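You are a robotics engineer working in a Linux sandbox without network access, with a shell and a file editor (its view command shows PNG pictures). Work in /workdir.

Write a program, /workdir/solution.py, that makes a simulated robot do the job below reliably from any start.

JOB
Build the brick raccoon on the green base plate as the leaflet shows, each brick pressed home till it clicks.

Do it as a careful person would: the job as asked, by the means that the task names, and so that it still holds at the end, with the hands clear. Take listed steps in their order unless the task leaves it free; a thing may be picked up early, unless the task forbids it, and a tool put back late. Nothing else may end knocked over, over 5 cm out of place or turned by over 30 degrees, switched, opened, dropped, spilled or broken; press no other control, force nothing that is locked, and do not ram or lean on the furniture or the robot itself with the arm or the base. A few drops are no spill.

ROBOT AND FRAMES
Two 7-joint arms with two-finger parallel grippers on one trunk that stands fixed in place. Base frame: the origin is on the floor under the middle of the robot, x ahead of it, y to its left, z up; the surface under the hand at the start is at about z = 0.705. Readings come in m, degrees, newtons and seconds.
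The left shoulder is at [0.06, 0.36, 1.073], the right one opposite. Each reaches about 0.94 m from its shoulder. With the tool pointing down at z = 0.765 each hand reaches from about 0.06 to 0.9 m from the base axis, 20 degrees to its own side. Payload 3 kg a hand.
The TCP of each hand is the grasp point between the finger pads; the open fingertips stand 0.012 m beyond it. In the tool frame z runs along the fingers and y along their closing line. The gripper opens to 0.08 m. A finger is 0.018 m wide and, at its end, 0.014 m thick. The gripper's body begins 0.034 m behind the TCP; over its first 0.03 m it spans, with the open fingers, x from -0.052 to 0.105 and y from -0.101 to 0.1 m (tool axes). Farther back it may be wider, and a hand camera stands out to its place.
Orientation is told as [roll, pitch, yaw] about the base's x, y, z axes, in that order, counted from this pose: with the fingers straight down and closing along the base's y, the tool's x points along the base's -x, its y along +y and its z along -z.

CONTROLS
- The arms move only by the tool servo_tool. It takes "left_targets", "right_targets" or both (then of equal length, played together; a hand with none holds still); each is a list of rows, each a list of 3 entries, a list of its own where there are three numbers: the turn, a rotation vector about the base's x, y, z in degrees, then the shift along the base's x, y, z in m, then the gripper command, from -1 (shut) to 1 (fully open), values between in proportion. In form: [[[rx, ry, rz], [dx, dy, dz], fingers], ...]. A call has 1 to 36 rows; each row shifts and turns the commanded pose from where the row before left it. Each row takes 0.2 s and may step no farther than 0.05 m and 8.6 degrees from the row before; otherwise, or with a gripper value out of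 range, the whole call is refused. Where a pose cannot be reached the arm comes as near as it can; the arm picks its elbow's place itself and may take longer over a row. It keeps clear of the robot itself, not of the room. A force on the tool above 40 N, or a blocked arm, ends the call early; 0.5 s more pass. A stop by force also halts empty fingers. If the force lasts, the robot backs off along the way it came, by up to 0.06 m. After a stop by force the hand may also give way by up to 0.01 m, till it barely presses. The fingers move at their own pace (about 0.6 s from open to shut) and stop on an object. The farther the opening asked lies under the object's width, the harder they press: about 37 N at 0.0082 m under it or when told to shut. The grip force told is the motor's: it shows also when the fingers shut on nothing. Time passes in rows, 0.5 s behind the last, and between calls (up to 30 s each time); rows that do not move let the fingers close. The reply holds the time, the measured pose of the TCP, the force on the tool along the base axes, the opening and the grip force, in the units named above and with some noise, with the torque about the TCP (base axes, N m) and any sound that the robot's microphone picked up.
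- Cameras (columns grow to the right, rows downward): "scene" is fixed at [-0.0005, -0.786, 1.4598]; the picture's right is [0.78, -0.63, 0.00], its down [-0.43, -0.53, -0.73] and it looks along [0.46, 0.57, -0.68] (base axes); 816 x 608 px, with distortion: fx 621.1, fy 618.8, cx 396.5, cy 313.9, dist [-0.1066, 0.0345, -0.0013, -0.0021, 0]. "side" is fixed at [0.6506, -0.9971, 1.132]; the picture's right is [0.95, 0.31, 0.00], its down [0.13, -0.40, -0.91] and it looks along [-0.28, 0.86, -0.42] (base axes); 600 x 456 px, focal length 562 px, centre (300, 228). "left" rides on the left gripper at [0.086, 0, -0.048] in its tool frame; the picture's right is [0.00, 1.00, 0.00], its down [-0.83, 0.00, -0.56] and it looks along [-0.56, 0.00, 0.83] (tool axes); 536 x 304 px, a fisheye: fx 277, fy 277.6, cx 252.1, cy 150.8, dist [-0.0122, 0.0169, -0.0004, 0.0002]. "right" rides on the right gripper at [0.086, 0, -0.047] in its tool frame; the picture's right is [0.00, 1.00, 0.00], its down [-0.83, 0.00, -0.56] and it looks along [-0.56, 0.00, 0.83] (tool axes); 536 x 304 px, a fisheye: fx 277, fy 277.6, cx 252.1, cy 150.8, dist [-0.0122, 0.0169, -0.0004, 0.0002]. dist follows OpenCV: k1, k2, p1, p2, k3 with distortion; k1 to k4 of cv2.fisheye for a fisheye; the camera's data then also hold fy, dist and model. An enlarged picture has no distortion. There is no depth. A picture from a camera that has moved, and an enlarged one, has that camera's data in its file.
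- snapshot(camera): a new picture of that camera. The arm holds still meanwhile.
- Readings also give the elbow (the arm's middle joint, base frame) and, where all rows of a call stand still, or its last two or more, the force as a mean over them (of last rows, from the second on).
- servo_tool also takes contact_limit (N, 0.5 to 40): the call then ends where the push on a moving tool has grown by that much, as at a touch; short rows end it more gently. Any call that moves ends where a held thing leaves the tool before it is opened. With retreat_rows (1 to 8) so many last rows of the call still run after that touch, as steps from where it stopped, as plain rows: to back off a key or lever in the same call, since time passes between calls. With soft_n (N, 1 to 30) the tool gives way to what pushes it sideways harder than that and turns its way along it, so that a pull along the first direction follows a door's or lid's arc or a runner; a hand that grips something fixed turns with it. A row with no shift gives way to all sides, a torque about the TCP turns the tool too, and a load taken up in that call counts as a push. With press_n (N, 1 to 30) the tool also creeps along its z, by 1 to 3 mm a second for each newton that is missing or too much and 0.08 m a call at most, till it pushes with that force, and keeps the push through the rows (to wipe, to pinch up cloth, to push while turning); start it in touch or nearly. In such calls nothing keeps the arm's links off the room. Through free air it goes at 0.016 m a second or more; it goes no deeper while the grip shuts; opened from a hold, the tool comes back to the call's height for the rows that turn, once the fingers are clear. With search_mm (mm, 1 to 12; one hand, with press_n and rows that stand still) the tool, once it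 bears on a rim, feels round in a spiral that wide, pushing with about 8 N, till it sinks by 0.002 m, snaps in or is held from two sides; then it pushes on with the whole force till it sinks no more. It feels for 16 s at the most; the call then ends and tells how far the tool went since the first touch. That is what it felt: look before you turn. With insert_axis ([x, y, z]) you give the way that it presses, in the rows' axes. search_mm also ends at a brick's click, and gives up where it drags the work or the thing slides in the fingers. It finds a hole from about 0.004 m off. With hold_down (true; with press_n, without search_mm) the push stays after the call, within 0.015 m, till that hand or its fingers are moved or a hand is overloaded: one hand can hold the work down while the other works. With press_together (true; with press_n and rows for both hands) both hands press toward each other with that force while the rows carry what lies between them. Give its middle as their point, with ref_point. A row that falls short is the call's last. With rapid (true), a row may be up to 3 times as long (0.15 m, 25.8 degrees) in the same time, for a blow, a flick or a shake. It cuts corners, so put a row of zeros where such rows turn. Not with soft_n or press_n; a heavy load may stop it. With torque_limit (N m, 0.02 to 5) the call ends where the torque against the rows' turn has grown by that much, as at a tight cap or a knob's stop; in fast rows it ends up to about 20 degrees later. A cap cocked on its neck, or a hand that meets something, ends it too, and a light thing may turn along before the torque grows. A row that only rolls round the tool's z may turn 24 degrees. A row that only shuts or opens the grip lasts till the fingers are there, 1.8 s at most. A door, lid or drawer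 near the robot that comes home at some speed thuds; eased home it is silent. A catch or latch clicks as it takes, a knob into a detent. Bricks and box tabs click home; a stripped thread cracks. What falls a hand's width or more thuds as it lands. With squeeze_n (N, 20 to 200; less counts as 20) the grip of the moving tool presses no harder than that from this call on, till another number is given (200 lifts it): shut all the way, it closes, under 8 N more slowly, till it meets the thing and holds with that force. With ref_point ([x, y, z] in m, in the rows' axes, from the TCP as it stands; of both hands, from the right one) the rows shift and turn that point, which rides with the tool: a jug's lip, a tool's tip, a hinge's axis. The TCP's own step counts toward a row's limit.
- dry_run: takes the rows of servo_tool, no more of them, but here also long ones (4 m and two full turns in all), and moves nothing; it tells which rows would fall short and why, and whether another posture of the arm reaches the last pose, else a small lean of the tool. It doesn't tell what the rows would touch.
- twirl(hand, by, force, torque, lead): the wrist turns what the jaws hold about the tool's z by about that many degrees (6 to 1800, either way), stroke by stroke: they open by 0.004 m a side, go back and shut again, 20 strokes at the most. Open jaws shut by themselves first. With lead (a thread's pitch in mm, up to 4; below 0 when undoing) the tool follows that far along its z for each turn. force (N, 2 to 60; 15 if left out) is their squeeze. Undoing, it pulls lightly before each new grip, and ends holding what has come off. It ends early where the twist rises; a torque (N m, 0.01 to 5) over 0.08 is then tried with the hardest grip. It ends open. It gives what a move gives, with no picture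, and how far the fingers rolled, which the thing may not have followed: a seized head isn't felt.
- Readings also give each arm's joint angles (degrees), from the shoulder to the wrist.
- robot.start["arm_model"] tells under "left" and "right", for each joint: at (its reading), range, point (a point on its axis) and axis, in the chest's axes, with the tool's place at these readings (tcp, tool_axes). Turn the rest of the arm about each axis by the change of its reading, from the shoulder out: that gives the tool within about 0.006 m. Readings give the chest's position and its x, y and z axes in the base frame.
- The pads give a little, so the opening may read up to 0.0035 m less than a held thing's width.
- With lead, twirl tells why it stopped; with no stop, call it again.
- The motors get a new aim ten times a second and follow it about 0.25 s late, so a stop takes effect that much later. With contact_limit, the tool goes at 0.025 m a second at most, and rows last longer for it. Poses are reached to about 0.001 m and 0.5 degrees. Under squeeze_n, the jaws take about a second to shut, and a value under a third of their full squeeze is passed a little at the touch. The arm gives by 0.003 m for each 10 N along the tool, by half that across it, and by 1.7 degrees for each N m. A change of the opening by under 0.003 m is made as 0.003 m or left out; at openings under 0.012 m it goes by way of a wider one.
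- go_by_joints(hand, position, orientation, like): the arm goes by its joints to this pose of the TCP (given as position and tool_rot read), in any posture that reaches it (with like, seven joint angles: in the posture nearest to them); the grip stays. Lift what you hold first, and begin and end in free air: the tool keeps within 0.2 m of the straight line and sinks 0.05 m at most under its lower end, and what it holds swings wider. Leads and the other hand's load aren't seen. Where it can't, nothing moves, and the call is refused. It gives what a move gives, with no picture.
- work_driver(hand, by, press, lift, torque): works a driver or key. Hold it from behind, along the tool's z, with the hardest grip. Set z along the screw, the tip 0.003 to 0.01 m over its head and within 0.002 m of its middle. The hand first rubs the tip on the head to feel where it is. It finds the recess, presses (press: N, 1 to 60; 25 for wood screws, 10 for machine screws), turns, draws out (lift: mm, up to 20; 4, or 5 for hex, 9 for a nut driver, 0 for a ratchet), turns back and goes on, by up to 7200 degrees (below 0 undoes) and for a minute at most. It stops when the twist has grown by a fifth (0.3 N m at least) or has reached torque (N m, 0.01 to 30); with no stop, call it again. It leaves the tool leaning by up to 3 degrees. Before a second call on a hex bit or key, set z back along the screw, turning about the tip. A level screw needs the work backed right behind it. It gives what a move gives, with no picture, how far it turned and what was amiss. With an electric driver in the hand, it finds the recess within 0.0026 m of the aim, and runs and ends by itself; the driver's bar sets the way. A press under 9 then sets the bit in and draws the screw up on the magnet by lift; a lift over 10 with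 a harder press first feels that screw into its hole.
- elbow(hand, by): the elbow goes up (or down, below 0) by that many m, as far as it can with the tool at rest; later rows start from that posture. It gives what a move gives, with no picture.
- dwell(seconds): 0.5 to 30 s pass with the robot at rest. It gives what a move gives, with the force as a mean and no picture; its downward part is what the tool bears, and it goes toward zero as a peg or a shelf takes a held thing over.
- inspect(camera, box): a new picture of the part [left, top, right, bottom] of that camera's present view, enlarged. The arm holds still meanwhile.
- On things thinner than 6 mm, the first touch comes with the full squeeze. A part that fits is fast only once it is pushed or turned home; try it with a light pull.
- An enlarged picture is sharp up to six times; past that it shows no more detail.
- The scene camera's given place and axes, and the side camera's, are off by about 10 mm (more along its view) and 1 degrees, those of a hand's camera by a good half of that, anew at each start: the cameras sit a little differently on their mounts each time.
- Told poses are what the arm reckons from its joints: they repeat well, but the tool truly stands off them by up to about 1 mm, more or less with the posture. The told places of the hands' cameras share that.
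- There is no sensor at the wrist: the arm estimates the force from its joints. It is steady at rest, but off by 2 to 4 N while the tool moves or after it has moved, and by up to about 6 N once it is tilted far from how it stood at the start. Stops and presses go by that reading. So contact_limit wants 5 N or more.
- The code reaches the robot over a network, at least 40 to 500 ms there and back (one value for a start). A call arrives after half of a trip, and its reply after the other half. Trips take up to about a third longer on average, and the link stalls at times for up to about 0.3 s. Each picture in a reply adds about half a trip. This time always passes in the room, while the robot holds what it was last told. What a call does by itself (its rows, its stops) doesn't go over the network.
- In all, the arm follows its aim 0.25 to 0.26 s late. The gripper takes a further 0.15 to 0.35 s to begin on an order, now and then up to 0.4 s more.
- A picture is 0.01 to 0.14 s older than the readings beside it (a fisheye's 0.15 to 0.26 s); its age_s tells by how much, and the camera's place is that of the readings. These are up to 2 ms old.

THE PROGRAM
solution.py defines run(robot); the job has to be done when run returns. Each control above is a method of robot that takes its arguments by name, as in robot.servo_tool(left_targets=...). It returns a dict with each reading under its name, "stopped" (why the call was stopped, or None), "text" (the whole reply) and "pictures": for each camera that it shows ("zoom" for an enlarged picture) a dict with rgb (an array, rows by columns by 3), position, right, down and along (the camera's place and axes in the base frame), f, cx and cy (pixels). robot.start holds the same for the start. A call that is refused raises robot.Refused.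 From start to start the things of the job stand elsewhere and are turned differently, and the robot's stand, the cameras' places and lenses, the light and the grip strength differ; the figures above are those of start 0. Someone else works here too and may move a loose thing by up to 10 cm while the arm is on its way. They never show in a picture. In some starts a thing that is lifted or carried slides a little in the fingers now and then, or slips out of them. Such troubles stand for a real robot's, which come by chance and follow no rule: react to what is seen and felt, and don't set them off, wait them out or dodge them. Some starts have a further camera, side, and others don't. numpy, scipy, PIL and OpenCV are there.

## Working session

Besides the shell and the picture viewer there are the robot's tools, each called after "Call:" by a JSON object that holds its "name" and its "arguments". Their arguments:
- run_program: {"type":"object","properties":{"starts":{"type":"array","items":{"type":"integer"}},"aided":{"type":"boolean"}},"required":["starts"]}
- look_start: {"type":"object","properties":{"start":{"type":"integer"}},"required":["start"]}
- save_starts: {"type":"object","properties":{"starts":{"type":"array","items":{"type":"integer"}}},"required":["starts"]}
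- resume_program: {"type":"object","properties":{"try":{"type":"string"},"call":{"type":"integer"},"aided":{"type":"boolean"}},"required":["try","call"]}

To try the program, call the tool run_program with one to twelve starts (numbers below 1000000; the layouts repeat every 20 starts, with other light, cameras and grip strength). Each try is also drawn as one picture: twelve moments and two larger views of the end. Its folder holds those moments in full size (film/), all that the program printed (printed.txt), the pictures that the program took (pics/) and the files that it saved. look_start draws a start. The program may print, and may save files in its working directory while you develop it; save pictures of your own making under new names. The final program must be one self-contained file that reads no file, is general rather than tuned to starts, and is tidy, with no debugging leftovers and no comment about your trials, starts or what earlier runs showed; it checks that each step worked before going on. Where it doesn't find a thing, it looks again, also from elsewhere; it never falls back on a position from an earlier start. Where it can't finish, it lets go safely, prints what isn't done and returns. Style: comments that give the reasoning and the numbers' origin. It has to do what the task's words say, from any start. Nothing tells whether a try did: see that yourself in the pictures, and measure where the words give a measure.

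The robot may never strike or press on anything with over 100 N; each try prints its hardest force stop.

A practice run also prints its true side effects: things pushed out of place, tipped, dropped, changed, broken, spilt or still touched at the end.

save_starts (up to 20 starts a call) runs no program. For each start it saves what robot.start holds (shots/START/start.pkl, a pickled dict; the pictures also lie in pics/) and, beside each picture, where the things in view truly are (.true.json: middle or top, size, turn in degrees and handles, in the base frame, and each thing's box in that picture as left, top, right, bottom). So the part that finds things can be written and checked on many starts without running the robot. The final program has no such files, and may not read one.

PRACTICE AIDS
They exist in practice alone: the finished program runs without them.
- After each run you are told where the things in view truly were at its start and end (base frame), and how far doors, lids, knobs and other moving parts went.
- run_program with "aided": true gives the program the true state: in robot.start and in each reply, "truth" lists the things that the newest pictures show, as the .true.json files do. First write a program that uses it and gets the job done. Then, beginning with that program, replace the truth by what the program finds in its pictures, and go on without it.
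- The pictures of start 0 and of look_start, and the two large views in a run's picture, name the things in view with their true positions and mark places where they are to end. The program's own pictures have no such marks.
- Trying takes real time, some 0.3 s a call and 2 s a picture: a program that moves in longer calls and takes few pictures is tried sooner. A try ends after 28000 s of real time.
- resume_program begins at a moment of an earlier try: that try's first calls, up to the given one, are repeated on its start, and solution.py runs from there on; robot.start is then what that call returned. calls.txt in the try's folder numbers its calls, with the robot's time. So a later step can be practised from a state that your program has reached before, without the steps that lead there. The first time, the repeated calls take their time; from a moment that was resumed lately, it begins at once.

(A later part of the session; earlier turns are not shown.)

```bash
cd /workdir && cat src/30_scene.py src/50_plan.py
```

```text
CLUTTER_HEIGHT = 0.27   # taken for all other things on the table: the top of the leaflet, the tallest of them


def box_of(solid, T):
    """The upright box round a solid: x, y, heading (radians), half length, half width and the height of its top."""
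    points = carry(T, solid.hull)
    middle, length, width, heading = box_round(points)
    return (*middle, np.radians(heading), length / 2, width / 2, points[:, 2].max())


def level_gaps(points, boxes):
    """How far each point is outside each box, seen from above."""
    dx, dy = (points[:, None, k] - boxes[:, k] for k in (0, 1))
    c, s = np.cos(boxes[:, 2]), np.sin(boxes[:, 2])
    return np.maximum(np.abs(dx * c + dy * s) - boxes[:, 3], np.abs(dy * c - dx * s) - boxes[:, 4])


def clearance(points, boxes):
    """The least room between the points and the boxes, beside or above them."""
    if not len(boxes):
        return np.inf
    return float(np.maximum(level_gaps(points, boxes), points[:, None, 2] - boxes[:, 5]).min())


class Scene:
    """All that is known about the table: the plate with what is built on it, the loose bricks and the obstacles."""

    def __init__(self, plate):
        self.plate, self.table = plate, plate[2, 3]
        self.trays, self.loose, self.built = [], [], []
        self.clutter = np.zeros((0, 6))
        self.model = MODELS["plate"]

    def parts(self, slots=None):
        """The plate and the bricks on it as solids with their poses in the base frame."""
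        slots = self.built if slots is None else slots
        return [(SHAPES["plate"], self.plate)] + [(slot.solid, self.plate @ slot.pose) for slot in slots]

    def add(self, slot):
        self.built.append(slot)
        self.model = Model([(SHAPES["plate"], np.eye(4))] + [(slot.solid, slot.pose) for slot in self.built])
        self.name_colours()

    def floor_at(self, point):
        in_tray = any((np.abs(carry(inverse(T), point)[:2]) < TRAY_HALF).all() for T in self.trays)
        return self.table + TRAY_FLOOR * in_tray

    def rims(self):
        """The trays' rims as boxes, with 1 mm more each side for how well they are known."""
        boxes = []
        for T, axis, sign in itertools.product(self.trays, (0, 1), (1, -1)):
            middle = T[:2, 3] + sign * TRAY_HALF[axis] * T[:2, axis]
            boxes.append((*middle, np.radians(yaw_of(T) + 90 * axis), RIM_WIDTH / 2 + MM,
                          TRAY_HALF[1 - axis] + RIM_WIDTH / 2, self.table + RIM_HEIGHT))
        return boxes

    def boxes(self, loose=None, slots=None):
        """Boxes round the rims, the building and the loose bricks: all as they are, or only those given."""
        bricks = [(brick.solid, brick.pose) for brick in (self.loose if loose is None else loose)]
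        return np.array(self.rims() + [box_of(*part) for part in self.parts(slots) + bricks])

    def set_clutter(self, cells):
        self.clutter = np.array([(x, y, 0, CELL / 2, CELL / 2, self.table + CLUTTER_HEIGHT) for x, y, _ in cells]).reshape(-1, 6)

    def work_area(self, points, margin=0.0):
        """Which points lie in the strip of the table that the trays and the plate take up, grown by the margin."""
        rows = [T[0, 3] + sign * TRAY_HALF[0] for T in self.trays for sign in (1, -1)]
        rows += [self.plate[0, 3] + reach for reach in ((-0.05, 0.05) if self.trays else (-0.2, 0.1))]
        return (points[..., 0] > min(rows) - margin) & (points[..., 0] < max(rows) + margin)

    def notice(self, colours, fingers, wanted):
        """Bring the loose bricks up to date from a view. Returns those seen in it and the unexplained patches."""
        view, blockers = colours.view, self.parts() + fingers
        for brick in list(self.loose):
            inside = silhouette(view, brick.solid, brick.pose, -3 * MM, upper=True)
            if view.shows(view.project(brick.middle), 10) and inside.any() and colours.wood[inside].mean() > 0.5:
                self.loose.remove(brick)
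        found, patches = find_bricks(colours, self.floor_at, wanted, blockers, self.loose)
        seen = []
        for brick in found:
            known = [other for other in self.loose if brick.overlaps(other)]
            if known and brick.grain > 0.7 * known[0].grain and brick.quality < known[0].quality - 0.08:
                # A poorer sight than the one before tells only about the colour.
                if known[0].shape == brick.shape:
                    known[0].shades += brick.shades
                continue
            if known and known[0].shape == brick.shape:
                brick.shades += known[0].shades
            self.loose = [other for other in self.loose if other not in known] + [brick]
            seen.append(brick)
        self.name_colours()
        return seen, patches

    def name_colours(self):
        """Deal out the colours that are still wanted of each shape by the bricks' brightness."""
        for shape in QUARTERS:
            bricks = [brick for brick in self.loose if brick.shape == shape]
            wanted = [slot.colour for slot in RACCOON if slot.shape == shape and slot not in self.built]
            for brick in bricks:
                brick.colour = None
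            if bricks and wanted:
                costs = np.array([[brick.unlikeness(colour) ** 2 for colour in wanted] for brick in bricks])
                for row, column in zip(*linear_sum_assignment(costs)):
                    bricks[row].colour = wanted[column] if costs[row, column] < 0.27 ** 2 else None

    def missing(self):
        """How many of the bricks still to be built haven't been found."""
        return len(RACCOON) - len(self.built) - sum(brick.colour is not None for brick in self.loose)

    def borders_agree(self, colours, plate, blockers):
        """Whether the green ends where this pose puts the plate's sides; the studs alone fit a whole pitch off too."""
        view, half = colours.view, SHAPES["plate"].high
        solids = [(slot.solid, plate @ slot.pose) for slot in self.built] + blockers
        for axis, sign, (outward, green) in itertools.product((0, 1), (1, -1), ((-4 * MM, 1), (13 * MM, 0))):
            points = np.full((15, 3), PLATE_HEIGHT)
            points[:, axis], points[:, 1 - axis] = sign * (half[axis] + outward), np.linspace(-0.85, 0.85, 15) * half[1 - axis]
            points = carry(plate, points)
            points = points[view.shows(view.project(points), 4)]
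            for solid, T in solids:
                points = points[~solid.hides(carry(inverse(T), points), carry(inverse(T), view.eye), 3 * MM)]
            if len(points) >= 4 and abs(colours.at(colours.green, points).mean() - green) > 0.6:
                return False
        return True

    def track(self, colours, blockers, wide=False):
        """Find the building in a view, near its last place or (wide) anywhere. Returns the fit, or None."""
        view = colours.view
        blockers = blockers + [(brick.solid, brick.pose) for brick in self.loose if norm(brick.middle - self.plate[:3, 3]) < 0.15]
        starts, shifts = [spun(self.plate, a) for a in (0, -2, 2, -4, 4)], lattice(9 * MM, 9 * MM)
        if wide:
            rows, columns = np.nonzero(colours.green)
            green = view.on_level(np.stack([columns, rows], 1), self.table + PLATE_HEIGHT)
            green = green[(np.linalg.norm(green - self.plate[:3, 3], axis=1) < 0.2) & self.work_area(green, 0.08)]
            if len(green) < 200:
                return None
            middle = pose(np.append(np.median(green[:, :2], 0), self.table), self.plate[:3, :3])
            starts, shifts = [spun(middle, a) for a in range(-90, 90, 3)], lattice(0.04, 0.04, step=2 * MM)
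        best = None
        for _, start in EdgeMaps(view, carry(self.plate, self.model.middle)).best(self.model, starts, shifts, 2 + 3 * wide, blockers):
            fit = fit_model(self.model, start, [view], [4 * MM, 4 * MM, MM, 0.3, 0.3, 3], reach=2 * MM, blockers=blockers)
            if fit.quality > (best.quality if best else 0.5) and self.borders_agree(colours, fit.pose, blockers):
                best = fit
        if best:
            self.plate = pose(np.append(best.pose[:2, 3], self.table), yaw=yaw_of(best.pose))
        return best


TIP = 12 * MM           # the fingertips stand so far beyond the TCP
HOVER = 30 * MM         # a brick this far over its seat clears the studs of its neighbours by 6 mm
RELEASE = 7 * MM        # the fingers open by this much to let go


@functools.lru_cache(None)
def hand_points(opening):
    """Points on the hand's underside, in the tool frame. The sizes are from pictures of one hand taken by the other."""
    half = opening / 2
    patches = [(-0.0095, 0.0095, sign * half, sign * (half + 0.0155), TIP, 0.005) for sign in (1, -1)]        # pads
    patches += [(-0.011, 0.011, sign * half, sign * (half + 0.027), -0.012, 0.011) for sign in (1, -1)]      # knuckles
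    patches += [(-0.03, 0.03, -0.102, 0.102, -0.034, 0.02),         # housing
                (-0.052, 0.105, -0.022, 0.022, -0.036, 0.022),      # camera, and the plug on the other side
                (-0.055, 0.055, -0.06, 0.06, -0.1, 0.03)]           # wrist
    return np.array([(x, y, z) for x0, x1, y0, y1, z, step in patches
                     for x in np.linspace(x0, x1, int(np.ceil(abs(x1 - x0) / step)) + 1)
                     for y in np.linspace(y0, y1, int(np.ceil(abs(y1 - y0) / step)) + 1)])


class Grip:
    """A way to hold an upright brick. `pose` is the TCP's in the brick's frame; only a `firm` grip presses."""

    def __init__(self, shape, quarter, tips, offset):
        self.pose = pose(yaw=90 * quarter) @ tool_pose((offset, 0, tips + TIP))
        self.width = round(2 * (SHAPES[shape].high[1 - quarter % 2] + BEVEL), 4)
        self.firm = offset == 0 and 7 * MM < tips < 11 * MM
        self.cost = abs(tips - 7.5 * MM) / (3 * MM) + abs(offset) / (8 * MM)


def grips_of(shape):
    """Fingertips 7.5 mm over a brick's underside pass the studs it is pressed onto. At 10.8 mm they pass the rim
    beside a brick in a tray, at 15.8 mm beside one on the table. A slope's low lip takes them at 2.5 mm."""
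    grips = []
    for quarter in range(4):
        along, across = SHAPES[shape].high[[quarter % 2, 1 - quarter % 2]]
        lipped = shape == "slope" and quarter % 2
        offsets = np.arange(-int(along / (6 * MM)), int(along / (6 * MM)) + 1) * 5 * MM
        for tips, offset in itertools.product([2.5 * MM] if lipped else [7.5 * MM, 10.8 * MM, 15.8 * MM], offsets):
            grip = Grip(shape, quarter, tips, offset)
            on_roof = shape == "slope" and not lipped and grip.pose[0, 3] > (12 * MM - tips) * 1.3 + 5 * MM
            if across < 0.03 and not on_roof:
                grips.append(grip)
    return sorted(grips, key=lambda grip: grip.cost)


GRIPS = {shape: grips_of(shape) for shape in QUARTERS}


class Move:
    """An arm takes a brick by a grip and brings it to `goal`: its slot, or (slot None) a free spot."""

    def __init__(self, arm, brick, grip, opening, cost, goal=None, slot=None):
        self.arm, self.brick, self.grip, self.opening = arm, brick, grip, opening
        self.cost, self.goal, self.slot = cost, goal, slot

    def to(self, goal, cost, slot=None):
        return Move(self.arm, self.brick, self.grip, self.opening, self.cost + cost, goal, slot)


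def cheapest(moves):
    return min(moves, key=lambda move: move.cost, default=None)


class Planner:
    """Chooses the brick, the arm and the grip. Costs count about one for each millimetre of room that is lacking."""

    def __init__(self, scene, arms):
        self.scene, self.arms = scene, arms

    def strain(self, arm, tool, points):
        """What speaks against this pose: a stretched arm, a wound-up wrist, the leaflet or toys near the hand."""
        near = clearance(points, self.scene.clutter)
        return (max(0.0, 0.04 - arm.slack(tool)) / 0.01 + max(0.0, abs(arm.twist(tool)) - 110) / 20
                + 3 * max(0.0, -arm.sign * tool[1, 3]) + max(0.0, 0.01 - near) / (1.5 * MM))

    def holds(self, brick, boxes, firm_only=False):
        """The moves that get hold of a brick among the boxes, easiest grips first."""
        boxes = boxes[level_gaps(brick.middle[None], boxes)[0] < 0.17]
        upright = pose(brick.pose[:3, 3], yaw=yaw_of(brick.pose))
        for grip in GRIPS[brick.shape]:
            tool = upright @ grip.pose
            arms = [arm for arm in self.arms if arm.reaches(tool)]
            if not arms or firm_only and not grip.firm:
                continue
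            # The fingers open as far as leaves equal room inside and outside of them.
            room, opening = max((min(gap, clearance(carry(tool, hand_points(grip.width + 2 * gap)), boxes)), grip.width + 2 * gap)
                                for gap in (2 * MM, 3 * MM, 4.5 * MM))
            if room > 1.3 * MM:
                for arm in arms:
                    strain = self.strain(arm, tool, carry(tool, hand_points(opening)))
                    yield Move(arm, brick, grip, opening, grip.cost + max(0.0, 3.3 - room / MM) * 2 + strain)

    def landing(self, move, goal, boxes):
        """The cost of letting go of the move's brick at this pose, or None if the hand can't get there."""
        tool = goal @ move.grip.pose
        if not move.arm.reaches(tool):
            return None
        points = carry(tool, hand_points(move.grip.width + RELEASE))
        return self.strain(move.arm, tool, points) if clearance(points, boxes) > 1.5 * MM else None

    def others(self, *bricks):
        return [other for other in self.scene.loose if other not in bricks]

    def seatings(self, move, slot, boxes):
        """The ways in which a held brick goes into the slot."""
        for quarter in range(0, 4, QUARTERS[slot.shape]):
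            goal = self.scene.plate @ slot.pose @ pose(yaw=90 * quarter)
            cost = self.landing(move, goal, boxes)
            if cost is not None:
                yield move.to(goal, cost, slot)

    def direct(self, brick, slot, boxes):
        return cheapest(seating for move in self.holds(brick, boxes, True) for seating in self.seatings(move, slot, boxes))

    def spots(self, brick, near, boxes):
        """Free places for the brick, nearest first. All lie between the trays' outer corners, so on the table."""
        scene = self.scene
        corners = [carry(T, lattice(1, 1, step=1) * np.append(TRAY_HALF, 0)) for T in scene.trays]
        corners = np.vstack(corners + [[other.middle for other in scene.loose + [brick]], [scene.plate[:3, 3]]])
        outline = cv2.convexHull(corners[:, :2].astype(np.float32))
        grid = level_grid(scene.plate[:3, 3], (0.3, 0.6), 0.015, scene.table).reshape(-1, 3)
        grid = grid[level_gaps(grid, np.vstack([boxes, scene.clutter])).min(1) > norm(brick.solid.high[:2]) + 12 * MM]
        grid = [spot for spot in grid if cv2.pointPolygonTest(outline, (spot[0], spot[1]), True) > 0.02]
        return sorted((np.append(spot[:2], scene.floor_at(spot)) for spot in grid), key=lambda spot: norm(spot - near))

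    def shift(self, brick, serves, moves=None):
        """A move that sets the brick down where `serves(brick there, boxes)` holds."""
        boxes = self.scene.boxes(self.others(brick))
        moves = sorted(self.holds(brick, boxes) if moves is None else moves, key=lambda move: move.cost)
        moves = [move for arm in self.arms for move in [m for m in moves if m.arm is arm][:4]]
        spots = self.spots(brick, 0.5 * (brick.middle + self.scene.plate[:3, 3]), boxes) if moves else []
        best, tried = None, []
        for spot in spots:
            if any(norm(spot - other) < 0.04 for other in tried):
                continue
            tried.append(spot)
            for yaw in (0, 45, -45, 90, -90, 135, -135, 180):
                there = Brick(brick.shape, pose(spot, yaw=yaw_of(brick.pose) + yaw), 1, 0, 0)
                costs = [self.landing(move, there.pose, boxes) for move in moves]
                move = cheapest(m.to(there.pose, c + abs(yaw) / 180 + len(tried) / 4) for m, c in zip(moves, costs) if c is not None)
                if move and (best is None or move.cost < best.cost):
                    after = serves(there, boxes)
                    if after and (best is None or move.cost + after.cost < best.cost):
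                        best = move.to(move.goal, after.cost)
            if best and best.cost < min(move.cost for move in moves) + len(tried) / 4 + 1.5:
                break
        return best

    def stays_handy(self, brick, boxes):
        """A hold that the brick will still offer beside the finished raccoon."""
        finished = np.vstack([boxes, self.scene.boxes([], RACCOON)])
        return cheapest(self.holds(brick, finished, True))

    def free_up(self, bricks, serves):
        """A move that sets one of the bricks down where it serves, or else takes a neighbour out of its way."""
        move = cheapest(filter(None, (self.shift(brick, serves) for brick in bricks)))
        pairs = [(brick, other) for brick in bricks for other in self.others(brick) if norm(other.middle - brick.middle) < 0.11]
        pairs.sort(key=lambda pair: (not any(self.holds(pair[0], self.scene.boxes(self.others(*pair)))),
                                     norm(pair[0].middle - pair[1].middle)))
        for _, other in pairs:
            move = move or self.shift(other, self.stays_handy)
        return move

    def next_move(self, slot):
        """The next move toward filling the slot, or None."""
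        scene = self.scene
        bricks = [brick for brick in scene.loose if (brick.colour, brick.shape) == (slot.colour, slot.shape)]
        directs = [move for move in (self.direct(brick, slot, scene.boxes(self.others(brick))) for brick in bricks) if move]
        # Once the building has grown by this brick, the hand may not get down beside it any more.
        now, grown = scene.boxes([]), scene.boxes([], scene.built + [slot])
        for brick in scene.loose:
            if norm(brick.middle - scene.plate[:3, 3]) < 0.2 and any(self.holds(brick, now)) and not any(self.holds(brick, grown)):
                move = cheapest(move for move in directs if move.brick is brick) or self.free_up([brick], self.stays_handy)
                if move:
                    return move
        # Bricks near the plate go first for the same reason.
        move = min(directs, key=lambda move: move.cost + 10 * min(norm(move.brick.middle - scene.plate[:3, 3]), 0.25), default=None)
        if move and move.cost < 12:
            return move
        detour = self.free_up(bricks, lambda there, boxes: self.direct(there, slot, boxes))
        return detour if detour and (move is None or detour.cost + 6 < move.cost) else move

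    def face(self):
        """The plate looks the same turned half round; build the way round that is easier on the arms."""
        def effort(plate):
            tools = [[plate @ slot.pose @ pose(yaw=-yaw_of(slot.pose) + half) @ GRIPS["2x2"][0].pose for half in (0, 180)]
                     for slot in RACCOON]
            return sum(min(self.strain(arm, tool, carry(tool, hand_points(0.04))) + 10 * (not arm.reaches(tool)) for tool in pair)
                       for pair in tools for arm in self.arms)
        self.scene.plate = min((self.scene.plate, self.scene.plate @ pose(yaw=180)), key=effort)

    def route(self, arm, goal, load):
        """Poses of a way to the goal that keeps as low as the things on the table allow.

        load: points of what the hand holds, in the tool frame. The hand turns on the way, or before it sets out,
        or short of the goal, whichever keeps it lowest.
        """
        scene, start = self.scene, arm.aim
        points = np.vstack([hand_points(round(max(arm.width, arm.opening), 3)), load])
        boxes = scene.boxes()
        short = pose(unit((arm.shoulder - goal[:3, 3]) * [1, 1, 0]) * 0.07) @ goal
        ways = []
        for stops in ([goal], [pose(start[:3, 3], goal[:3, :3]), goal], [short, goal]):
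            way = [start]
            for stop in stops:
                way += arm.between(way[-1], stop, 0.035)
            heights = []
            for T in way:
                hand = carry(T, points)
                lacking = [scene.table + 0.035 - hand[:, 2].min(), 0.0]
                for group, beside, over in ((boxes, 0.02, 5 * MM), (scene.clutter, 0.0, 0.0)):
                    lacking.append(np.where(level_gaps(hand, group) < beside, group[:, 5] + over - hand[:, 2:], 0).max(initial=0))
                heights.append(T[2, 3] + max(lacking))
            count = np.arange(len(way))
            heights = (np.array(heights) - 0.03 * (np.abs(count - count[:, None]) - 1).clip(0)).max(1)
            ways.append((heights.max() + 0.002 * len(way), [pose(np.append(T[:2, 3], z), T[:3, :3]) for T, z in zip(way, heights)]))
        way = min(ways, key=lambda item: item[0])[1]
        return arm.between(start, way[0], 0.035) + way[1:] + arm.between(way[-1], goal, 0.035)
```

```bash
cd /workdir && cat dev/dbg.py dev/sum.py dev/show.sh dev/res.py dev/rp.py mk.sh; ls runs | tail -20; df -h /workdir | tail -1
```

```text
# ---- development only
import pickle,time,traceback
np.set_printoptions(precision=4,suppress=True,linewidth=200)
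_LOG=open('log.txt','w'); _N=[0,0.0]; _REC=[]
def log(*a):
    print('[%d %.0fs]'%tuple(_N),*a,file=_LOG,flush=True)
def _p(T): return '(%.4f %.4f %.4f y%.1f)'%(*T[:3,3],yaw_of(T))
def _extra(r): return ' | '.join(l for l in r['text'].split('\n') if not l.startswith(('left_','right_','chest','time','left joints','right joints','picture','truth')) and l.strip())[:420]
class Spy:
    def __init__(s,robot): s.r=robot; s.start=robot.start; s.Refused=robot.Refused
    def __getattr__(s,name):
        def call(**k):
            r=getattr(s.r,name)(**k); _N[0]+=1; _N[1]=r.get('time',_N[1])
            if name=='servo_tool':
                side='left' if 'left_targets' in k else 'right'; o={a:b for a,b in k.items() if 'targets' not in a}; e=_extra(r)
                if e and e!='heard: click' and not e.startswith('stops so far') or '|' in e: log('  servo',side,len(k[side+'_targets']),o,'pos',r[side+'_position'],'F',r[side+'_ft_force'],'w',r[side+'_grip_width'],e)
            elif name!='inspect' or 'heard' in r['text']: log('  ',name,k,[int(a) for a in r.get(k.get('hand','')+'_joint angles',[])],r.get(k.get('hand','')+'_position'),_extra(r))
            return r
        return call
def _wrap(cls,name,after):
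    f=getattr(cls,name) if cls else globals()[name]
    def g(*a,**k):
        t=time.process_time(); r=f(*a,**k); after(r,time.process_time()-t,*a,**k); return r
    if cls: setattr(cls,name,g)
    else: globals()[name]=g
def _rel(T): return '%s mm rot %s'%((T[:3,3]*1000).round(2),turn_vector(T[:3,:3]).round(2))
_wrap(Builder,'calibrate',lambda r,t,s,arm: log('cal',arm.side,_rel(arm.correction),_p(s.scene.plate)))
_wrap(Builder,'survey',lambda r,t,s: log('survey',len(s.scene.loose),'missing',s.scene.missing(),'trays',[_p(T) for T in s.scene.trays],'plate',_p(s.scene.plate),'cpu %.0f'%t))
_wrap(Planner,'next_move',lambda m,t,s,slot: log('PLAN',slot,'->',m and (m.arm.side,m.brick.colour,m.brick.shape,_p(m.brick.pose),'grip',(m.grip.pose[:3,3]*1000).round(1).tolist(),'open %.0f'%(m.opening*1000),'cost %.1f'%m.cost,'slot' if m.slot else 'SHIFT '+_p(m.goal)),'cpu %.1f'%t))
_wrap(Scene,'notice',lambda r,t,s,*a: log('  notice',[(b.colour,b.shape,round(b.quality,2),round(b.shades[0],2))+(() if b.upright else ('TIPPED',)) for b in r[0]],'patches',len(r[1]),'missing',s.missing(),'cpu %.1f'%t))
_wrap(Scene,'track',lambda f,t,s,*a,**k: log('  track',k,f and ('q %.2f'%f.quality,_p(f.pose),'tilt',turn_vector(f.pose[:3,:3]@turn(UP,-yaw_of(f.pose)))[:2].round(2).tolist(),'last %.2f'%f.of(f.part==len(s.built))),'cpu %.1f'%t))
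_wrap(None,'held_pose',lambda f,t,view,arm,shape,exp,bl: log('  held q %.2f'%f.quality,_rel(inverse(arm.tool)@f.pose@inverse(exp)@arm.tool),'cpu %.1f'%t))
_wrap(Builder,'pick',lambda r,t,s,m: log('  pick',r,'w',m.arm.width))
_TR=[]
def _pr(r,t,s,arm,tool,*a,**k):
    log('  PRESS',r.clicked,'taken' if r.taken else 'BLOCKED',s.held and s.held.shape,'at (%.1f %.1f)'%tuple(carry(inverse(tool),r.touch)[:2]*1000),' '.join('%.1f|%.0f'%((T-tool)[2,3]*1000,F[2]) for T,F in _TR),'drift (%.1f %.1f)'%tuple((inverse(tool)@arm.tool)[:2,3]*1000))
_wrap(Builder,'press',_pr)
_wrap(Builder,'lost',lambda r,t,s,*a: log('LOST handled'))
_wrap(Builder,'search',lambda r,t,s,*a: log('SEARCH done, missing',s.scene.missing()))
_wrap(Builder,'find_building',lambda r,t,s,*a: log('FOUND building',_p(s.scene.plate)))
_run=run
def run(robot):
    try: _run(Spy(robot))
    except Exception:
        log(traceback.format_exc()); print(traceback.format_exc()[-600:])
def _dump(b):
    sc=b.scene
    def br(x): return x and dict(x.__dict__,solid=None)
    arms=[{k:(dict(v,rgb=np.zeros(v['rgb'].shape[:2]+(0,))) if k=='lens' else v) for k,v in a.__dict__.items() if k not in('link','reply')} for a in b.arms]
    extra={k:v for k,v in b.__dict__.items() if k not in ('robot','arms','active','scene','planner','held','fresh') and isinstance(v,(int,float,bool,np.ndarray,str))}
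    pickle.dump(dict(arms=arms,replies=[{k:v for k,v in a.reply.items() if k!='pictures'} for a in b.arms],active=b.active and b.active.side,held=br(b.held),extra=extra,
        scene=dict(plate=sc.plate,table=sc.table,trays=sc.trays,clutter=sc.clutter),loose=[br(x) for x in sc.loose],built=[RACCOON.index(s) for s in sc.built]),open('state_%d.pkl'%_N[0],'wb'))
def _restore(robot,d):
    b=object.__new__(Builder); b.link=Link(robot) if robot else None; b.arms=[]
    def br(x):
        if not x: return None
        o=object.__new__(Brick); o.__dict__.update(x); o.solid=SHAPES[o.shape]; return o
    for a,r in zip(d['arms'],d['replies']):
        o=object.__new__(Arm); o.__dict__.update(a); o.link=b.link; o.reply=r; b.arms.append(o)
    b.active={a.side:a for a in b.arms}.get(d['active']); b.held=br(d['held']); b.fresh=[]; b.__dict__.update(d['extra'])
    sc=b.scene=Scene(d['scene']['plate']); sc.__dict__.update(d['scene']); sc.loose=[br(x) for x in d['loose']]
    for i in d['built']: sc.add(RACCOON[i])
    b.planner=Planner(sc,b.arms); return b
def _before(cls,name,pre):
    f=getattr(cls,name)
    def g(*a,**k): pre(*a,**k); return f(*a,**k)
    setattr(cls,name,g)
_before(Builder,'fill',lambda s,slot: (_dump(s),log('== FILL',slot)))
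_VLOG=open('verbose.txt','w')
_before(Builder,'press',lambda *a,**k: _TR.clear())
def _fl(r,t,s,poses,**k):
    _TR.append((s.tool,s.force))
    print('[%d %.0fs]'%tuple(_N),s.side,len(poses),k,'tool',(s.tool[:3,3]*1000).round(2),'aim-tool',((s.aim-s.tool)[:3,3]*1000).round(2),turn_vector(s.aim[:3,:3]@s.tool[:3,:3].T).round(2),'F',s.force,'w',s.width,r,file=_VLOG,flush=True)
_wrap(Arm,'follow',_fl)
# usage: sum.py RUNPREFIX -> digest of each try's log
import sys,re,glob
for d in sorted(glob.glob('/workdir/runs/%s*'%sys.argv[1])):
    t=open(d+'/log.txt').read(); P=re.findall(r'PRESS (\w+) (\w+) (\w+) at \((.*?)\) (.*) drift',t)
    fm=lambda p:max(float(x.split('|')[1]) for x in p[4].split())
    print('==',d.split('/')[-1],'fills',t.count('== FILL'),'clicks',sum(p[0]=='True' for p in P),'blocked',sum(p[1]=='BLOCKED' for p in P),'taken-noclick',sum(p[0]=='False' and p[1]=='taken' for p in P),'shifts',t.count('SHIFT')//2,'elbow',t.count(' elbow '),'|',open(d+'/printed.txt').read().strip()[-300:])
    if len(sys.argv)>2: print('   F',[(p[2],int(fm(p))) for p in P if p[0]=='True'])
    for l in t.split('\n'):
        l=re.sub(r' \| stops so far: \d+, the hardest at \d+ N|stops so far: \d+, the hardest at \d+ N( \| )?','',l)
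        if re.search(r'pop|thud|LOST|FOUND|pick False|Traceback|Error|stopped|out of reach|track .*None|TIPPED|SEARCH|PRESS False taken|FIRM|REGRIP|-> None|slid|DOUBT',l): print('   ',re.sub(' +',' ',l)[:230])
        m=re.search(r'held q (\S+) \[(.*?)\] mm rot \[(.*?)\]',l)
        if m:
            a=[float(x) for x in m[2].split()]; r=[float(x) for x in m[3].split()]
            if float(m[1])<0.6 or max(map(abs,a))>2.2 or abs(r[1])>1: print('   ',re.sub(' +',' ',l)[:120])
#!/bin/bash
cd /workdir; awk -F'[][ ]' -v a=$2 -v b=$3 '$2>=a && $2<=b' runs/$1/log.txt runs/$1/verbose.txt | sort -s -t'[' -k2,2n | sed -e 's/  */ /g' -e 's/ cpu [0-9.]*//' -e "s/{'pushing': True}/P/" -e 's/ w 0.03.. True//' | cut -c1-${4:-200}
# usage: res.py RUN CALL [experiment.py]  -> solution.py that resumes from the saved state
import sys,base64,glob,zlib
run,call=sys.argv[1:3]
src=''.join(open(f).read() for f in sorted(glob.glob('/workdir/src/*.py')))+open('/workdir/dev/dbg.py').read()
blob=base64.b64encode(zlib.compress(open('/workdir/runs/%s/state_%s.pkl'%(run,call),'rb').read())).decode()
src+='''
import base64,zlib
_STATE=pickle.loads(zlib.decompress(base64.b64decode("%s")))
_N[0]=%s
def experiment(b): b.build()
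'''%(blob,call)
if len(sys.argv)>3: src+=open(sys.argv[3]).read()
src+='''
def run(robot):
    try: experiment(_restore(Spy(robot),_STATE))
    except Exception:
        log(traceback.format_exc()); print(traceback.format_exc()[-600:])
'''
open('/workdir/solution.py','w').write(src)
# replay helpers: state(run,call) -> builder ; pic(run,call,arm) -> view taken by that call
from dv import *
import os,re
_cwd=os.getcwd(); os.makedirs('/tmp/rp',exist_ok=True); os.chdir('/tmp/rp')
_d=open('/workdir/dev/dbg.py').read(); exec(_d[_d.index('def _restore'):_d.index('def _before')]); exec(_d[_d.index('def _p(T)'):_d.index('def _extra')]); exec(_d[_d.index('def _rel'):_d.index("_wrap(Builder,'calibrate'")])
os.chdir(_cwd)
def state(run,call):
    ns=sorted(int(re.findall(r'(\d+)\.pkl',f)[0]) for f in glob.glob('/workdir/runs/%s/state_*.pkl'%run)); n=max([k for k in ns if k<=call] or ns[:1])
    return _restore(None,pickle.load(open('/workdir/runs/%s/state_%d.pkl'%(run,n),'rb')))
def picfile(run,call):
    calls=[int(l.split()[0]) for l in open('/workdir/runs/%s/calls.txt'%run) if 'inspect' in l]
    fs=sorted(glob.glob('/workdir/runs/%s/pics/*zoom.png'%run),key=lambda f:int(f.split('/')[-1].split('_')[0]))
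    return fs[calls.index(call)-len(calls)]
def pic(run,call,arm,width=0.041):
    v=View(loadpic(picfile(run,call)),arm.correction); T=v.told@inverse(mount(run,arm))
    e=Rotation.from_matrix(T[:3,:3]@FINGERS_DOWN).as_euler('xyz',degrees=True)
    arm.reply=dict(arm.reply); arm.reply[arm.side+'_position']=T[:3,3]; arm.reply[arm.side+'_tool_rot']=e; arm.reply[arm.side+'_grip_width']=width
    return v

def mount(run,arm):
    if hasattr(arm,'mount'): return arm.mount
    d=pickle.load(open('/workdir/shots/%s/start.pkl'%run.split('start')[1],'rb')); r,p,y=d[arm.side+'_tool_rot']
    arm.mount=inverse(tool_pose(d[arm.side+'_position'],y,p,r))@camera_pose(d['pictures'][arm.side]); return arm.mount
#!/bin/bash
cd /workdir; cat src/*.py "$@" > solution.py; python -c "import ast;ast.parse(open('solution.py').read())" && wc -l solution.py
015_start2
015_start5
016_start2
016_start5
017_start2
018_start2
019_start2
019_start5
020_start0
020_start1
020_start2
020_start3
020_start4
020_start5
021_start106
021_start107
021_start108
021_start109
021_start110
021_start111
/dev/vda        252G  2.8G   79G   4% /
```

```bash
cd /workdir && dev/show.sh 021_start108 495 590 230
```

```text
[495 974s] pick True w 0.031
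[495 974s] right 2 {} tool [ 473.5 -258.5 728.6] aim-tool [-0.2 -0.18 0.06] [ 0.05 -0.04 0.08] F [ 0.6 1.4 -1.6] w 0.031 True
[496 978s] right 14 {} tool [520.9 48.5 895.1] aim-tool [-0.28 -0.07 -0.01] [-0.19 0.22 -0.15] F [-0.5 2.2 -1.7] w 0.031 True
[497 978s] held q 0.91 [ 0.14 0.16 -0.58] mm rot [ 0.01 -0. -0.01]
[497 978s] track {} ('q 0.74', '(0.5163 0.0627 0.7052 y-75.2)', 'tilt', [-0.11, -0.21], 'last 0.85')
[498 981s] right 3 {'contact_limit': 8} tool [520.4 47.4 871.5] aim-tool [-0.26 0.2 0.27] [ 0.02 -0.06 -0.03] F [-0.3 1.8 -2.2] w 0.031 True
[499 981s] held q 0.91 [0.04 0.23 0.24] mm rot [ 0.01 -0. -0.01]
[499 981s] track {} ('q 0.76', '(0.5160 0.0626 0.7052 y-75.3)', 'tilt', [-0.16, -0.19], 'last 0.39')
[500 983s] right 2 {} tool [520.3 47.4 870.3] aim-tool [-0.29 0.25 0.17] [ 0.02 -0.06 -0.14] F [-0.3 1.6 -2.2] w 0.031 True
[501 985s] right 2 {} tool [519.8 48.2 870.4] aim-tool [ 0.04 -0.27 0.1 ] [ 0.02 -0.06 -0.14] F [ 0.3 1.4 -2.1] w 0.031 True
[502 986s] right 2 {} tool [519.8 48.2 870.4] aim-tool [ 0.04 -0.27 0.1 ] [ 0.02 -0.06 -0.14] F [ 0.3 1.4 -2.1] w 0.031 True
[503 987s] right 2 {} tool [519.8 48.2 870.4] aim-tool [ 0.04 -0.27 0.1 ] [ 0.01 -0.06 0.19] F [-0.1 1.4 -2.5] w 0.031 True
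[504 988s] right 3 P tool [520.8 48. 868.7] aim-tool [-1.09 -0.34 -3.64] [-0.25 0.15 0.29] F [0. 1.1 5.3] w 0.031 True
[505 990s] right 2 P tool [520.9 48. 868.7] aim-tool [-1.24 -0.39 -5.84] [-0.25 0.15 0.39] F [-1.1 -0.2 9.1] w 0.031 True
[506 991s] right 2 P tool [520.8 48.1 868.7] aim-tool [-1.38 -0.7 -8.04] [-0.27 0.25 0.39] F [-0.7 -0.3 13. ] w 0.031 True
[507 992s] right 2 P tool [520.9 48. 868.5] aim-tool [ -1.72 -0.81 -10.04] [-0.27 0.25 0.39] F [-1.6 -1.1 16.3] w 0.031 True
[508 993s] right 2 P tool [521.2 48.1 868.4] aim-tool [ -2.24 -1.11 -12.14] [-0.2 0.37 0.39] F [-2.2 -2.1 20.5] w 0.031 True
[509 995s] PRESS False BLOCKED slope at (0.0 -1.0) 3.6|5 3.6|9 3.6|13 3.4|16 3.3|20 2.5|-2 drift (-0.3 -1.2)
[509 995s] right 4 P tool [520.9 48.4 867.6] aim-tool [ 0.3 -0.3 0.8] [-0. 0. -0.1] F [-0.5 0.2 -2.1] w 0.031 True
[510 996s] right 2 {} tool [520.2 47.9 871.3] aim-tool [-0.22 -0.07 0.49] [-0.13 0.24 0.19] F [-0.3 0.1 -2.5] w 0.031 True
[511 996s] held q 0.90 [ 0.48 -0.16 -0.57] mm rot [-0.01 0. 0.01]
[511 996s] track {} ('q 0.75', '(0.5159 0.0621 0.7115 y-75.4)', 'tilt', [-0.22, 0.11], 'last 0.53')
[512 998s] right 2 {} tool [520. 47.8 870.3] aim-tool [ 0.23 -0.19 0.42] [ 0.08 -0.04 0.09] F [-1.1 1. -2.3] w 0.031 True
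[513 999s] right 2 {} tool [520. 47.8 870.4] aim-tool [ 0.23 -0.19 0.35] [ 0.08 -0.04 0.09] F [-1.1 1.2 -2.4] w 0.031 True
[514 1000s] right 2 {} tool [520. 47.8 870.7] aim-tool [ 0.23 -0.19 0.16] [ 0.08 -0.04 0.09] F [-1.3 1. -2.3] w 0.031 True
[515 1002s] right 2 {} tool [520.4 47.3 871.7] aim-tool [-0.03 0.13 -0.49] [-0.07 0.25 -0.24] F [-0.6 1.3 -3.4] w 0.031 True
[516 1003s] right 3 P tool [520.5 46.8 866. ] aim-tool [-0.39 0.49 -0.56] [ 0.02 -0.09 -0.06] F [-0.6 0.9 -3.3] w 0.031 True
[517 1004s] right 2 P tool [520.6 47.2 864.8] aim-tool [-0.24 0.3 -1.56] [-0.12 0.08 -0.06] F [-1.1 1.8 -0.8] w 0.031 True
[518 1006s] right 2 P tool [520.7 47.3 864.6] aim-tool [-0.34 0.2 -3.56] [-0.12 0.08 -0.06] F [-1.7 0.7 2.8] w 0.031 True
[519 1007s] right 2 P tool [520.9 47.4 864.5] aim-tool [-0.73 -0.07 -5.66] [-0.24 0.15 0.04] F [-0.8 1.3 6.3] w 0.031 True
[520 1008s] right 2 P tool [521. 47.5 864.5] aim-tool [-1.06 -0.37 -7.86] [-0.24 0.15 0.04] F [-3.3 0. 12.8] w 0.031 True
[521 1009s] right 2 P tool [521. 47.5 864.5] aim-tool [ -1.3 -0.58 -10.06] [-0.24 0.15 0.04] F [-1.9 0.1 15.5] w 0.031 True
[522 1010s] right 2 P tool [521.1 47.5 864.5] aim-tool [ -1.64 -0.79 -12.26] [-0.34 0.12 0.04] F [-2.6 -1.1 18.8] w 0.031 True
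[523 1011s] right 2 P tool [521.1 47.5 864.4] aim-tool [ -1.88 -1. -14.36] [-0.34 0.12 0.04] F [-4.5 -2.5 23.5] w 0.031 True
[524 1012s] right 2 P tool [521.3 47.5 864.2] aim-tool [ -2.31 -1.2 -16.36] [-0.37 0.22 0.04] F [-5.3 -2.9 27.3] w 0.031 True
[525 1014s] right 2 P tool [521.4 47.5 864.1] aim-tool [ -2.52 -1.3 -17.46] [-0.39 0.32 0.04] F [-3.8 -2.3 28.4] w 0.031 True
[526 1015s] right 2 P tool [521.4 47.6 864. ] aim-tool [ -2.64 -1.51 -18.56] [-0.51 0.39 0.04] F [-5.5 -3.7 32.8] w 0.031 True
[527 1016s] right 2 P tool [521.3 47.7 863.6] aim-tool [ -2.66 -1.71 -19.36] [-0.51 0.39 -0.06] F [-6.3 -3.7 34.2] w 0.031 True
[528 1017s] right 2 P tool [521.3 47.7 863.5] aim-tool [ -2.74 -1.79 -20.46] [-0.51 0.39 -0.06] F [-7.3 -2.1 34.9] w 0.031 True
[529 1018s] servo right 2 {} pos [0.5223, 0.0477, 0.8635] F [-1.9, 1.7, -1.7] w 0.031 stops so far: 1, the hardest at 40 N | stopped in row 2 (right hand): the force on the tool passed its limit at 40 N (the readings are from afte
[529 1018s] right 2 P tool [522.3 47.7 863.5] aim-tool [0. 0. 0.] [0. 0. 0.] F [-1.9 1.7 -1.7] w 0.031 False
[530 1020s] PRESS False taken slope at (0.3 -0.3) 0.6|-3 -0.6|-1 -0.8|3 -0.9|6 -0.9|13 -0.9|16 -0.9|19 -1.0|24 -1.2|27 -1.3|28 -1.4|33 -1.8|34 -1.9|35 -1.9|-2 -1.9|-3 drift (0.0 -1.7)
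[530 1020s] right 2 P tool [522. 47.9 863.5] aim-tool [ 0.3 -0.2 0. ] [-0.1 -0.03 -0.1 ] F [-2. 1.5 -3.3] w 0.031 True
[531 1021s] right 2 {} tool [522. 47.9 863.5] aim-tool [ 0.19 -0.13 0. ] [-0.06 -0.02 -0.06] F [-1.4 1. -2. ]
[532 1022s] right 2 {} tool [522.1 47.9 863.5] aim-tool [-0.06 0. 0. ] [-0.13 -0.03 0.02] F [-1.6 0.5 -2.4]
[533 1024s] right 2 {} tool [521.8 47.7 863.4] aim-tool [0.15 0.13 0.07] [-0.1 0.04 -0.05] F [-1.7 0.9 -2. ] w 0.031 True
[534 1025s] right 2 P tool [521.7 47.6 864.8] aim-tool [0.3 0.3 0.64] [-0.1 -0.02 -0.06] F [-0.9 0.9 -4. ] w 0.031 True
[535 1026s] right 2 P tool [521.8 47.7 863.2] aim-tool [0.2 0.2 0.04] [-0.19 -0.05 -0.06] F [-0.3 1. -0.3] w 0.031 True
[536 1027s] right 2 P tool [521.9 47.7 863.2] aim-tool [ 0.1 0.2 -2.16] [-0.19 -0.05 -0.06] F [-1.7 -0.4 4.4] w 0.031 True
[537 1028s] right 2 P tool [522.2 48.1 863.1] aim-tool [-0.24 -0.23 -4.26] [-0.29 -0.07 -0.06] F [-2.2 -0.9 8.1] w 0.031 True
[538 1030s] right 2 P tool [522.3 48.1 863.1] aim-tool [-0.57 -0.44 -6.46] [-0.32 0.03 -0.06] F [-2.4 -1.4 13.3] w 0.031 True
[539 1031s] right 2 P tool [522.8 48.5 863.4] aim-tool [-1.31 -1.05 -8.96] [-0.32 0.03 -0.06] F [-2.8 -2.7 15.3] w 0.031 True
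[540 1032s] right 2 P tool [522.8 48.5 863.4] aim-tool [ -1.58 -1.29 -11.16] [-0.44 0.1 -0.06] F [-2.1 -1.7 19.7] w 0.031 True
[541 1033s] right 2 P tool [522.8 48.5 863.4] aim-tool [ -1.82 -1.5 -13.36] [-0.44 0.1 -0.06] F [-3.2 -3.8 24.9] w 0.031 True
[542 1034s] right 2 P tool [523. 48.6 863.3] aim-tool [ -2.26 -1.81 -15.46] [-0.44 0.1 -0.06] F [-5.6 -5. 30.2] w 0.031 True
[543 1036s] right 2 P tool [522.9 48.6 863.2] aim-tool [ -2.28 -1.92 -16.56] [-0.59 0.27 -0.06] F [-3.4 -4.2 30.8] w 0.031 True
[544 1037s] right 2 P tool [522.9 48.6 863.2] aim-tool [ -2.4 -2.02 -17.76] [-0.61 0.36 -0.06] F [-4.2 -4.2 32.8] w 0.031 True
[545 1038s] right 2 P tool [523.1 48.6 859.1] aim-tool [ -2.73 -2.14 -14.86] [-0.59 0.27 -0.06] F [-2.2 -1.2 27.5]
[546 1039s] right 2 P tool [523.1 48.6 859. ] aim-tool [ -2.41 -1.86 -15.96] [-0.51 0.39 -0.16] F [-4.1 -2.7 31.6]
[547 1040s] right 2 P tool [523.2 48.7 859. ] aim-tool [ -2.63 -2.06 -17.16] [-0.54 0.48 -0.16] F [-4.3 -3.3 33.1]
[548 1042s] right 2 P tool [523.4 48.7 859. ] aim-tool [ -2.96 -2.18 -18.36] [-0.56 0.58 -0.16] F [-2.6 -3.5 34.7]
[549 1043s] PRESS False taken slope at (0.2 0.1) -0.6|-4 -2.2|-0 -2.2|4 -2.3|8 -2.3|13 -2.0|15 -2.0|20 -2.0|25 -2.1|30 -2.2|31 -2.2|33 -6.3|28 -6.4|32 -6.4|33 -6.4|35 -6.4|2 drift (-0.5 -1.6)
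[549 1043s] right 5 P tool [523.4 48.8 859. ] aim-tool [ 0. -0.1 0. ] [-0. 0. -0.] F [-0.7 0.8 2. ]
[550 1045s] right 2 {} tool [523.3 48.7 858.2] aim-tool [0.06 0. 0.52] [-0. 0. -0.] F [-0.4 1.5 -1.3]
[551 1046s] right 2 {} tool [522. 48.1 858.3] aim-tool [ 0. -0.13 -0.06] [-0.05 -0.08 -0.11] F [-1.5 0.8 0.1]
[552 1048s] right 2 {} tool [522. 48. 858.1] aim-tool [ 0. -0.02 0.09] [-0.01 -0.11 -0.07] F [-1.1 1.1 -0.1]
[553 1049s] right 4 P tool [521.7 47.7 865.4] aim-tool [0.3 0.2 0.04] [ 0.02 -0.09 -0.16] F [-2. 0.9 -1.7]
[554 1050s] right 2 P tool [521.9 47.7 862.6] aim-tool [0.1 0.2 0.64] [ 0.02 -0.09 -0.16] F [-1.5 0.9 -2.4]
[555 1052s] right 2 P tool [521.8 47.8 861.1] aim-tool [ 0.2 0.1 -0.06] [ 0.02 -0.09 -0.16] F [-1.2 0.7 -1.3]
[556 1053s] right 2 P tool [521.8 47.7 858.6] aim-tool [0.2 0.2 0.24] [ 0.02 -0.09 -0.16] F [-0.7 0.8 -1. ]
[557 1054s] right 2 P tool [522. 47.9 858.1] aim-tool [ 0. 0. -1.46] [-0.07 -0.12 -0.16] F [-0.8 0. 4.1]
[558 1055s] right 2 P tool [522.1 48. 858.1] aim-tool [-0.1 -0.1 -3.66] [-0.07 -0.12 -0.16] F [-1.8 -0.9 8.4]
[559 1056s] right 2 P tool [522.2 48.1 858.1] aim-tool [-0.4 -0.38 -5.86] [-0.17 -0.14 -0.16] F [-0.6 0.1 11.8]
[560 1057s] right 2 P tool [522.2 48.1 858.1] aim-tool [-0.64 -0.59 -8.06] [-0.19 -0.05 -0.16] F [-2.3 -1. 15.3]
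[561 1059s] right 2 P tool [522.4 48.1 858. ] aim-tool [ -1.08 -0.8 -10.16] [-0.29 -0.07 -0.16] F [-3.2 -2.6 20. ]
[562 1060s] right 2 P tool [522.4 48.1 857.9] aim-tool [ -1.31 -1. -12.26] [-0.41 0. -0.26] F [-2.8 -3.2 25.3]
[563 1061s] right 2 P tool [522.4 48.2 857.9] aim-tool [ -1.54 -1.31 -14.46] [-0.44 0.1 -0.26] F [-3.9 -4.7 29.3]
[564 1062s] right 2 P tool [522.5 48.2 857.8] aim-tool [ -1.77 -1.42 -15.56] [-0.54 0.07 -0.26] F [-3.7 -4.6 30.1]
[565 1063s] right 2 P tool [522.5 48.3 857.7] aim-tool [ -1.89 -1.63 -16.66] [-0.54 0.07 -0.26] F [-4.8 -5.4 32.4]
[566 1065s] PRESS False taken slope at (-0.0 -0.0) -0.0|-2 -2.8|-2 -4.3|-1 -6.8|-1 -7.3|4 -7.3|8 -7.3|12 -7.3|15 -7.4|20 -7.5|25 -7.5|29 -7.6|30 -7.7|32 -7.7|-0 drift (-0.3 -0.3)
[566 1065s] right 4 P tool [522.2 48.2 857.7] aim-tool [0.3 0.1 0. ] [ 0.12 -0.07 -0. ] F [-0.5 0.8 -0.4]
[567 1066s] right 2 {} tool [522.3 48.2 857.9] aim-tool [ 0.13 0.07 -0.13] [0.06 0.02 0. ] F [-0.5 0.7 1.4]
[568 1067s] right 2 {} tool [521.6 47.5 857.7] aim-tool [0.26 0.26 0.13] [-0. 0. 0.09] F [0.1 0.3 0.7]
[569 1069s] right 2 {} tool [522.1 48. 857.7] aim-tool [-0.16 -0.16 0.08] [ 0.02 -0.06 0.12] F [0.1 0.1 0.5]
[570 1071s] right 4 P tool [521.9 47.7 865.3] aim-tool [0.1 0.2 0.14] [0.1 0.03 0.14] F [ 0.2 0.3 -1.4]
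[571 1072s] right 2 P tool [521.6 47.8 863.7] aim-tool [ 0.4 0.1 -0.46] [0.1 0.03 0.14] F [ 1.3 0.1 -0.9]
[572 1073s] right 2 P tool [521.8 47.6 860.8] aim-tool [0.2 0.3 0.24] [0.1 0.03 0.14] F [ 1.5 1. -1.3]
[573 1074s] right 2 P tool [521.8 47.7 859.2] aim-tool [ 0.2 0.2 -0.36] [0.1 0.03 0.14] F [ 1.6 1. -0.9]
[574 1075s] right 2 P tool [522.1 47.8 857.6] aim-tool [-0.1 0.1 -0.96] [-0. 0.01 0.14] F [1.2 0.2 2.8]
[575 1076s] right 2 P tool [522. 47.9 857.6] aim-tool [ 0. 0. -3.16] [-0. 0.01 0.14] F [ 0.9 -0.1 5.1]
[576 1078s] right 2 P tool [522.4 48.2 857.5] aim-tool [-0.55 -0.43 -5.26] [ 0.02 -0.09 0.14] F [ 0.4 -0.6 9.4]
[577 1079s] right 2 P tool [522.4 48.3 857.5] aim-tool [-0.78 -0.73 -7.46] [-0.1 -0.02 0.14] F [-0.1 -2.4 15.2]
[578 1080s] right 2 P tool [522.5 48.4 857.6] aim-tool [-1.12 -1.04 -9.76] [-0.19 -0.04 0.14] F [-1.7 -2.4 18.9]
[579 1081s] right 2 P tool [522.6 48.4 857.5] aim-tool [ -1.47 -1.27 -11.86] [-0.24 0.15 0.14] F [ 0.3 -2.5 21.7]
[580 1082s] right 2 P tool [522.6 48.4 857.4] aim-tool [ -1.7 -1.47 -13.96] [-0.34 0.12 0.14] F [-1.9 -1.8 25. ]
[581 1084s] right 2 P tool [522.7 48.5 857.4] aim-tool [ -2.02 -1.77 -16.16] [-0.37 0.22 0.04] F [-4. -3.1 30.3]
[582 1085s] PRESS False taken slope at (-0.0 -0.0) -0.1|-1 -1.7|-1 -4.6|-1 -6.2|-1 -7.8|3 -7.8|5 -7.9|9 -7.9|15 -7.8|19 -7.9|22 -8.0|25 -8.0|30 -8.0|-1 drift (-0.2 -0.7)
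[582 1085s] right 4 P tool [522.6 48.2 857.4] aim-tool [0.1 0.3 0. ] [ 0.02 -0.1 0.1 ] F [ 1.5 0.5 -0.6]
[583 1087s] right 2 {} tool [522.6 48.4 857.6] aim-tool [ 0.07 0.07 -0.13] [ 0.02 -0.06 -0. ] F [1.5 0.7 1.1]
[584 1088s] right 3 {} tool [522.9 48.7 887.4] aim-tool [-0.15 -0.15 0.05] [ 0.01 -0.04 -0. ] F [1.6 2. 0.3]
[585 1088s] track {} ('q 0.73', '(0.5178 0.0635 0.7050 y-75.6)', 'tilt', [-0.16, 0.2], 'last 0.80')
[586 1094s] right 19 {} tool [ 421. -500.9 1050.5] aim-tool [-0.65 0.59 -0.32] [ 0. -0.19 -0.06] F [-1.5 2.6 -2.1]
[587 1095s] elbow {'hand': 'right', 'by': 0.2} [0, -28, -20, 148, -11, 59, -12] [0.4208, -0.5003, 1.0507] right hand out of reach, approached as far as the arm can: row 1 | stops so far: 1, the hardest at 40 N
```

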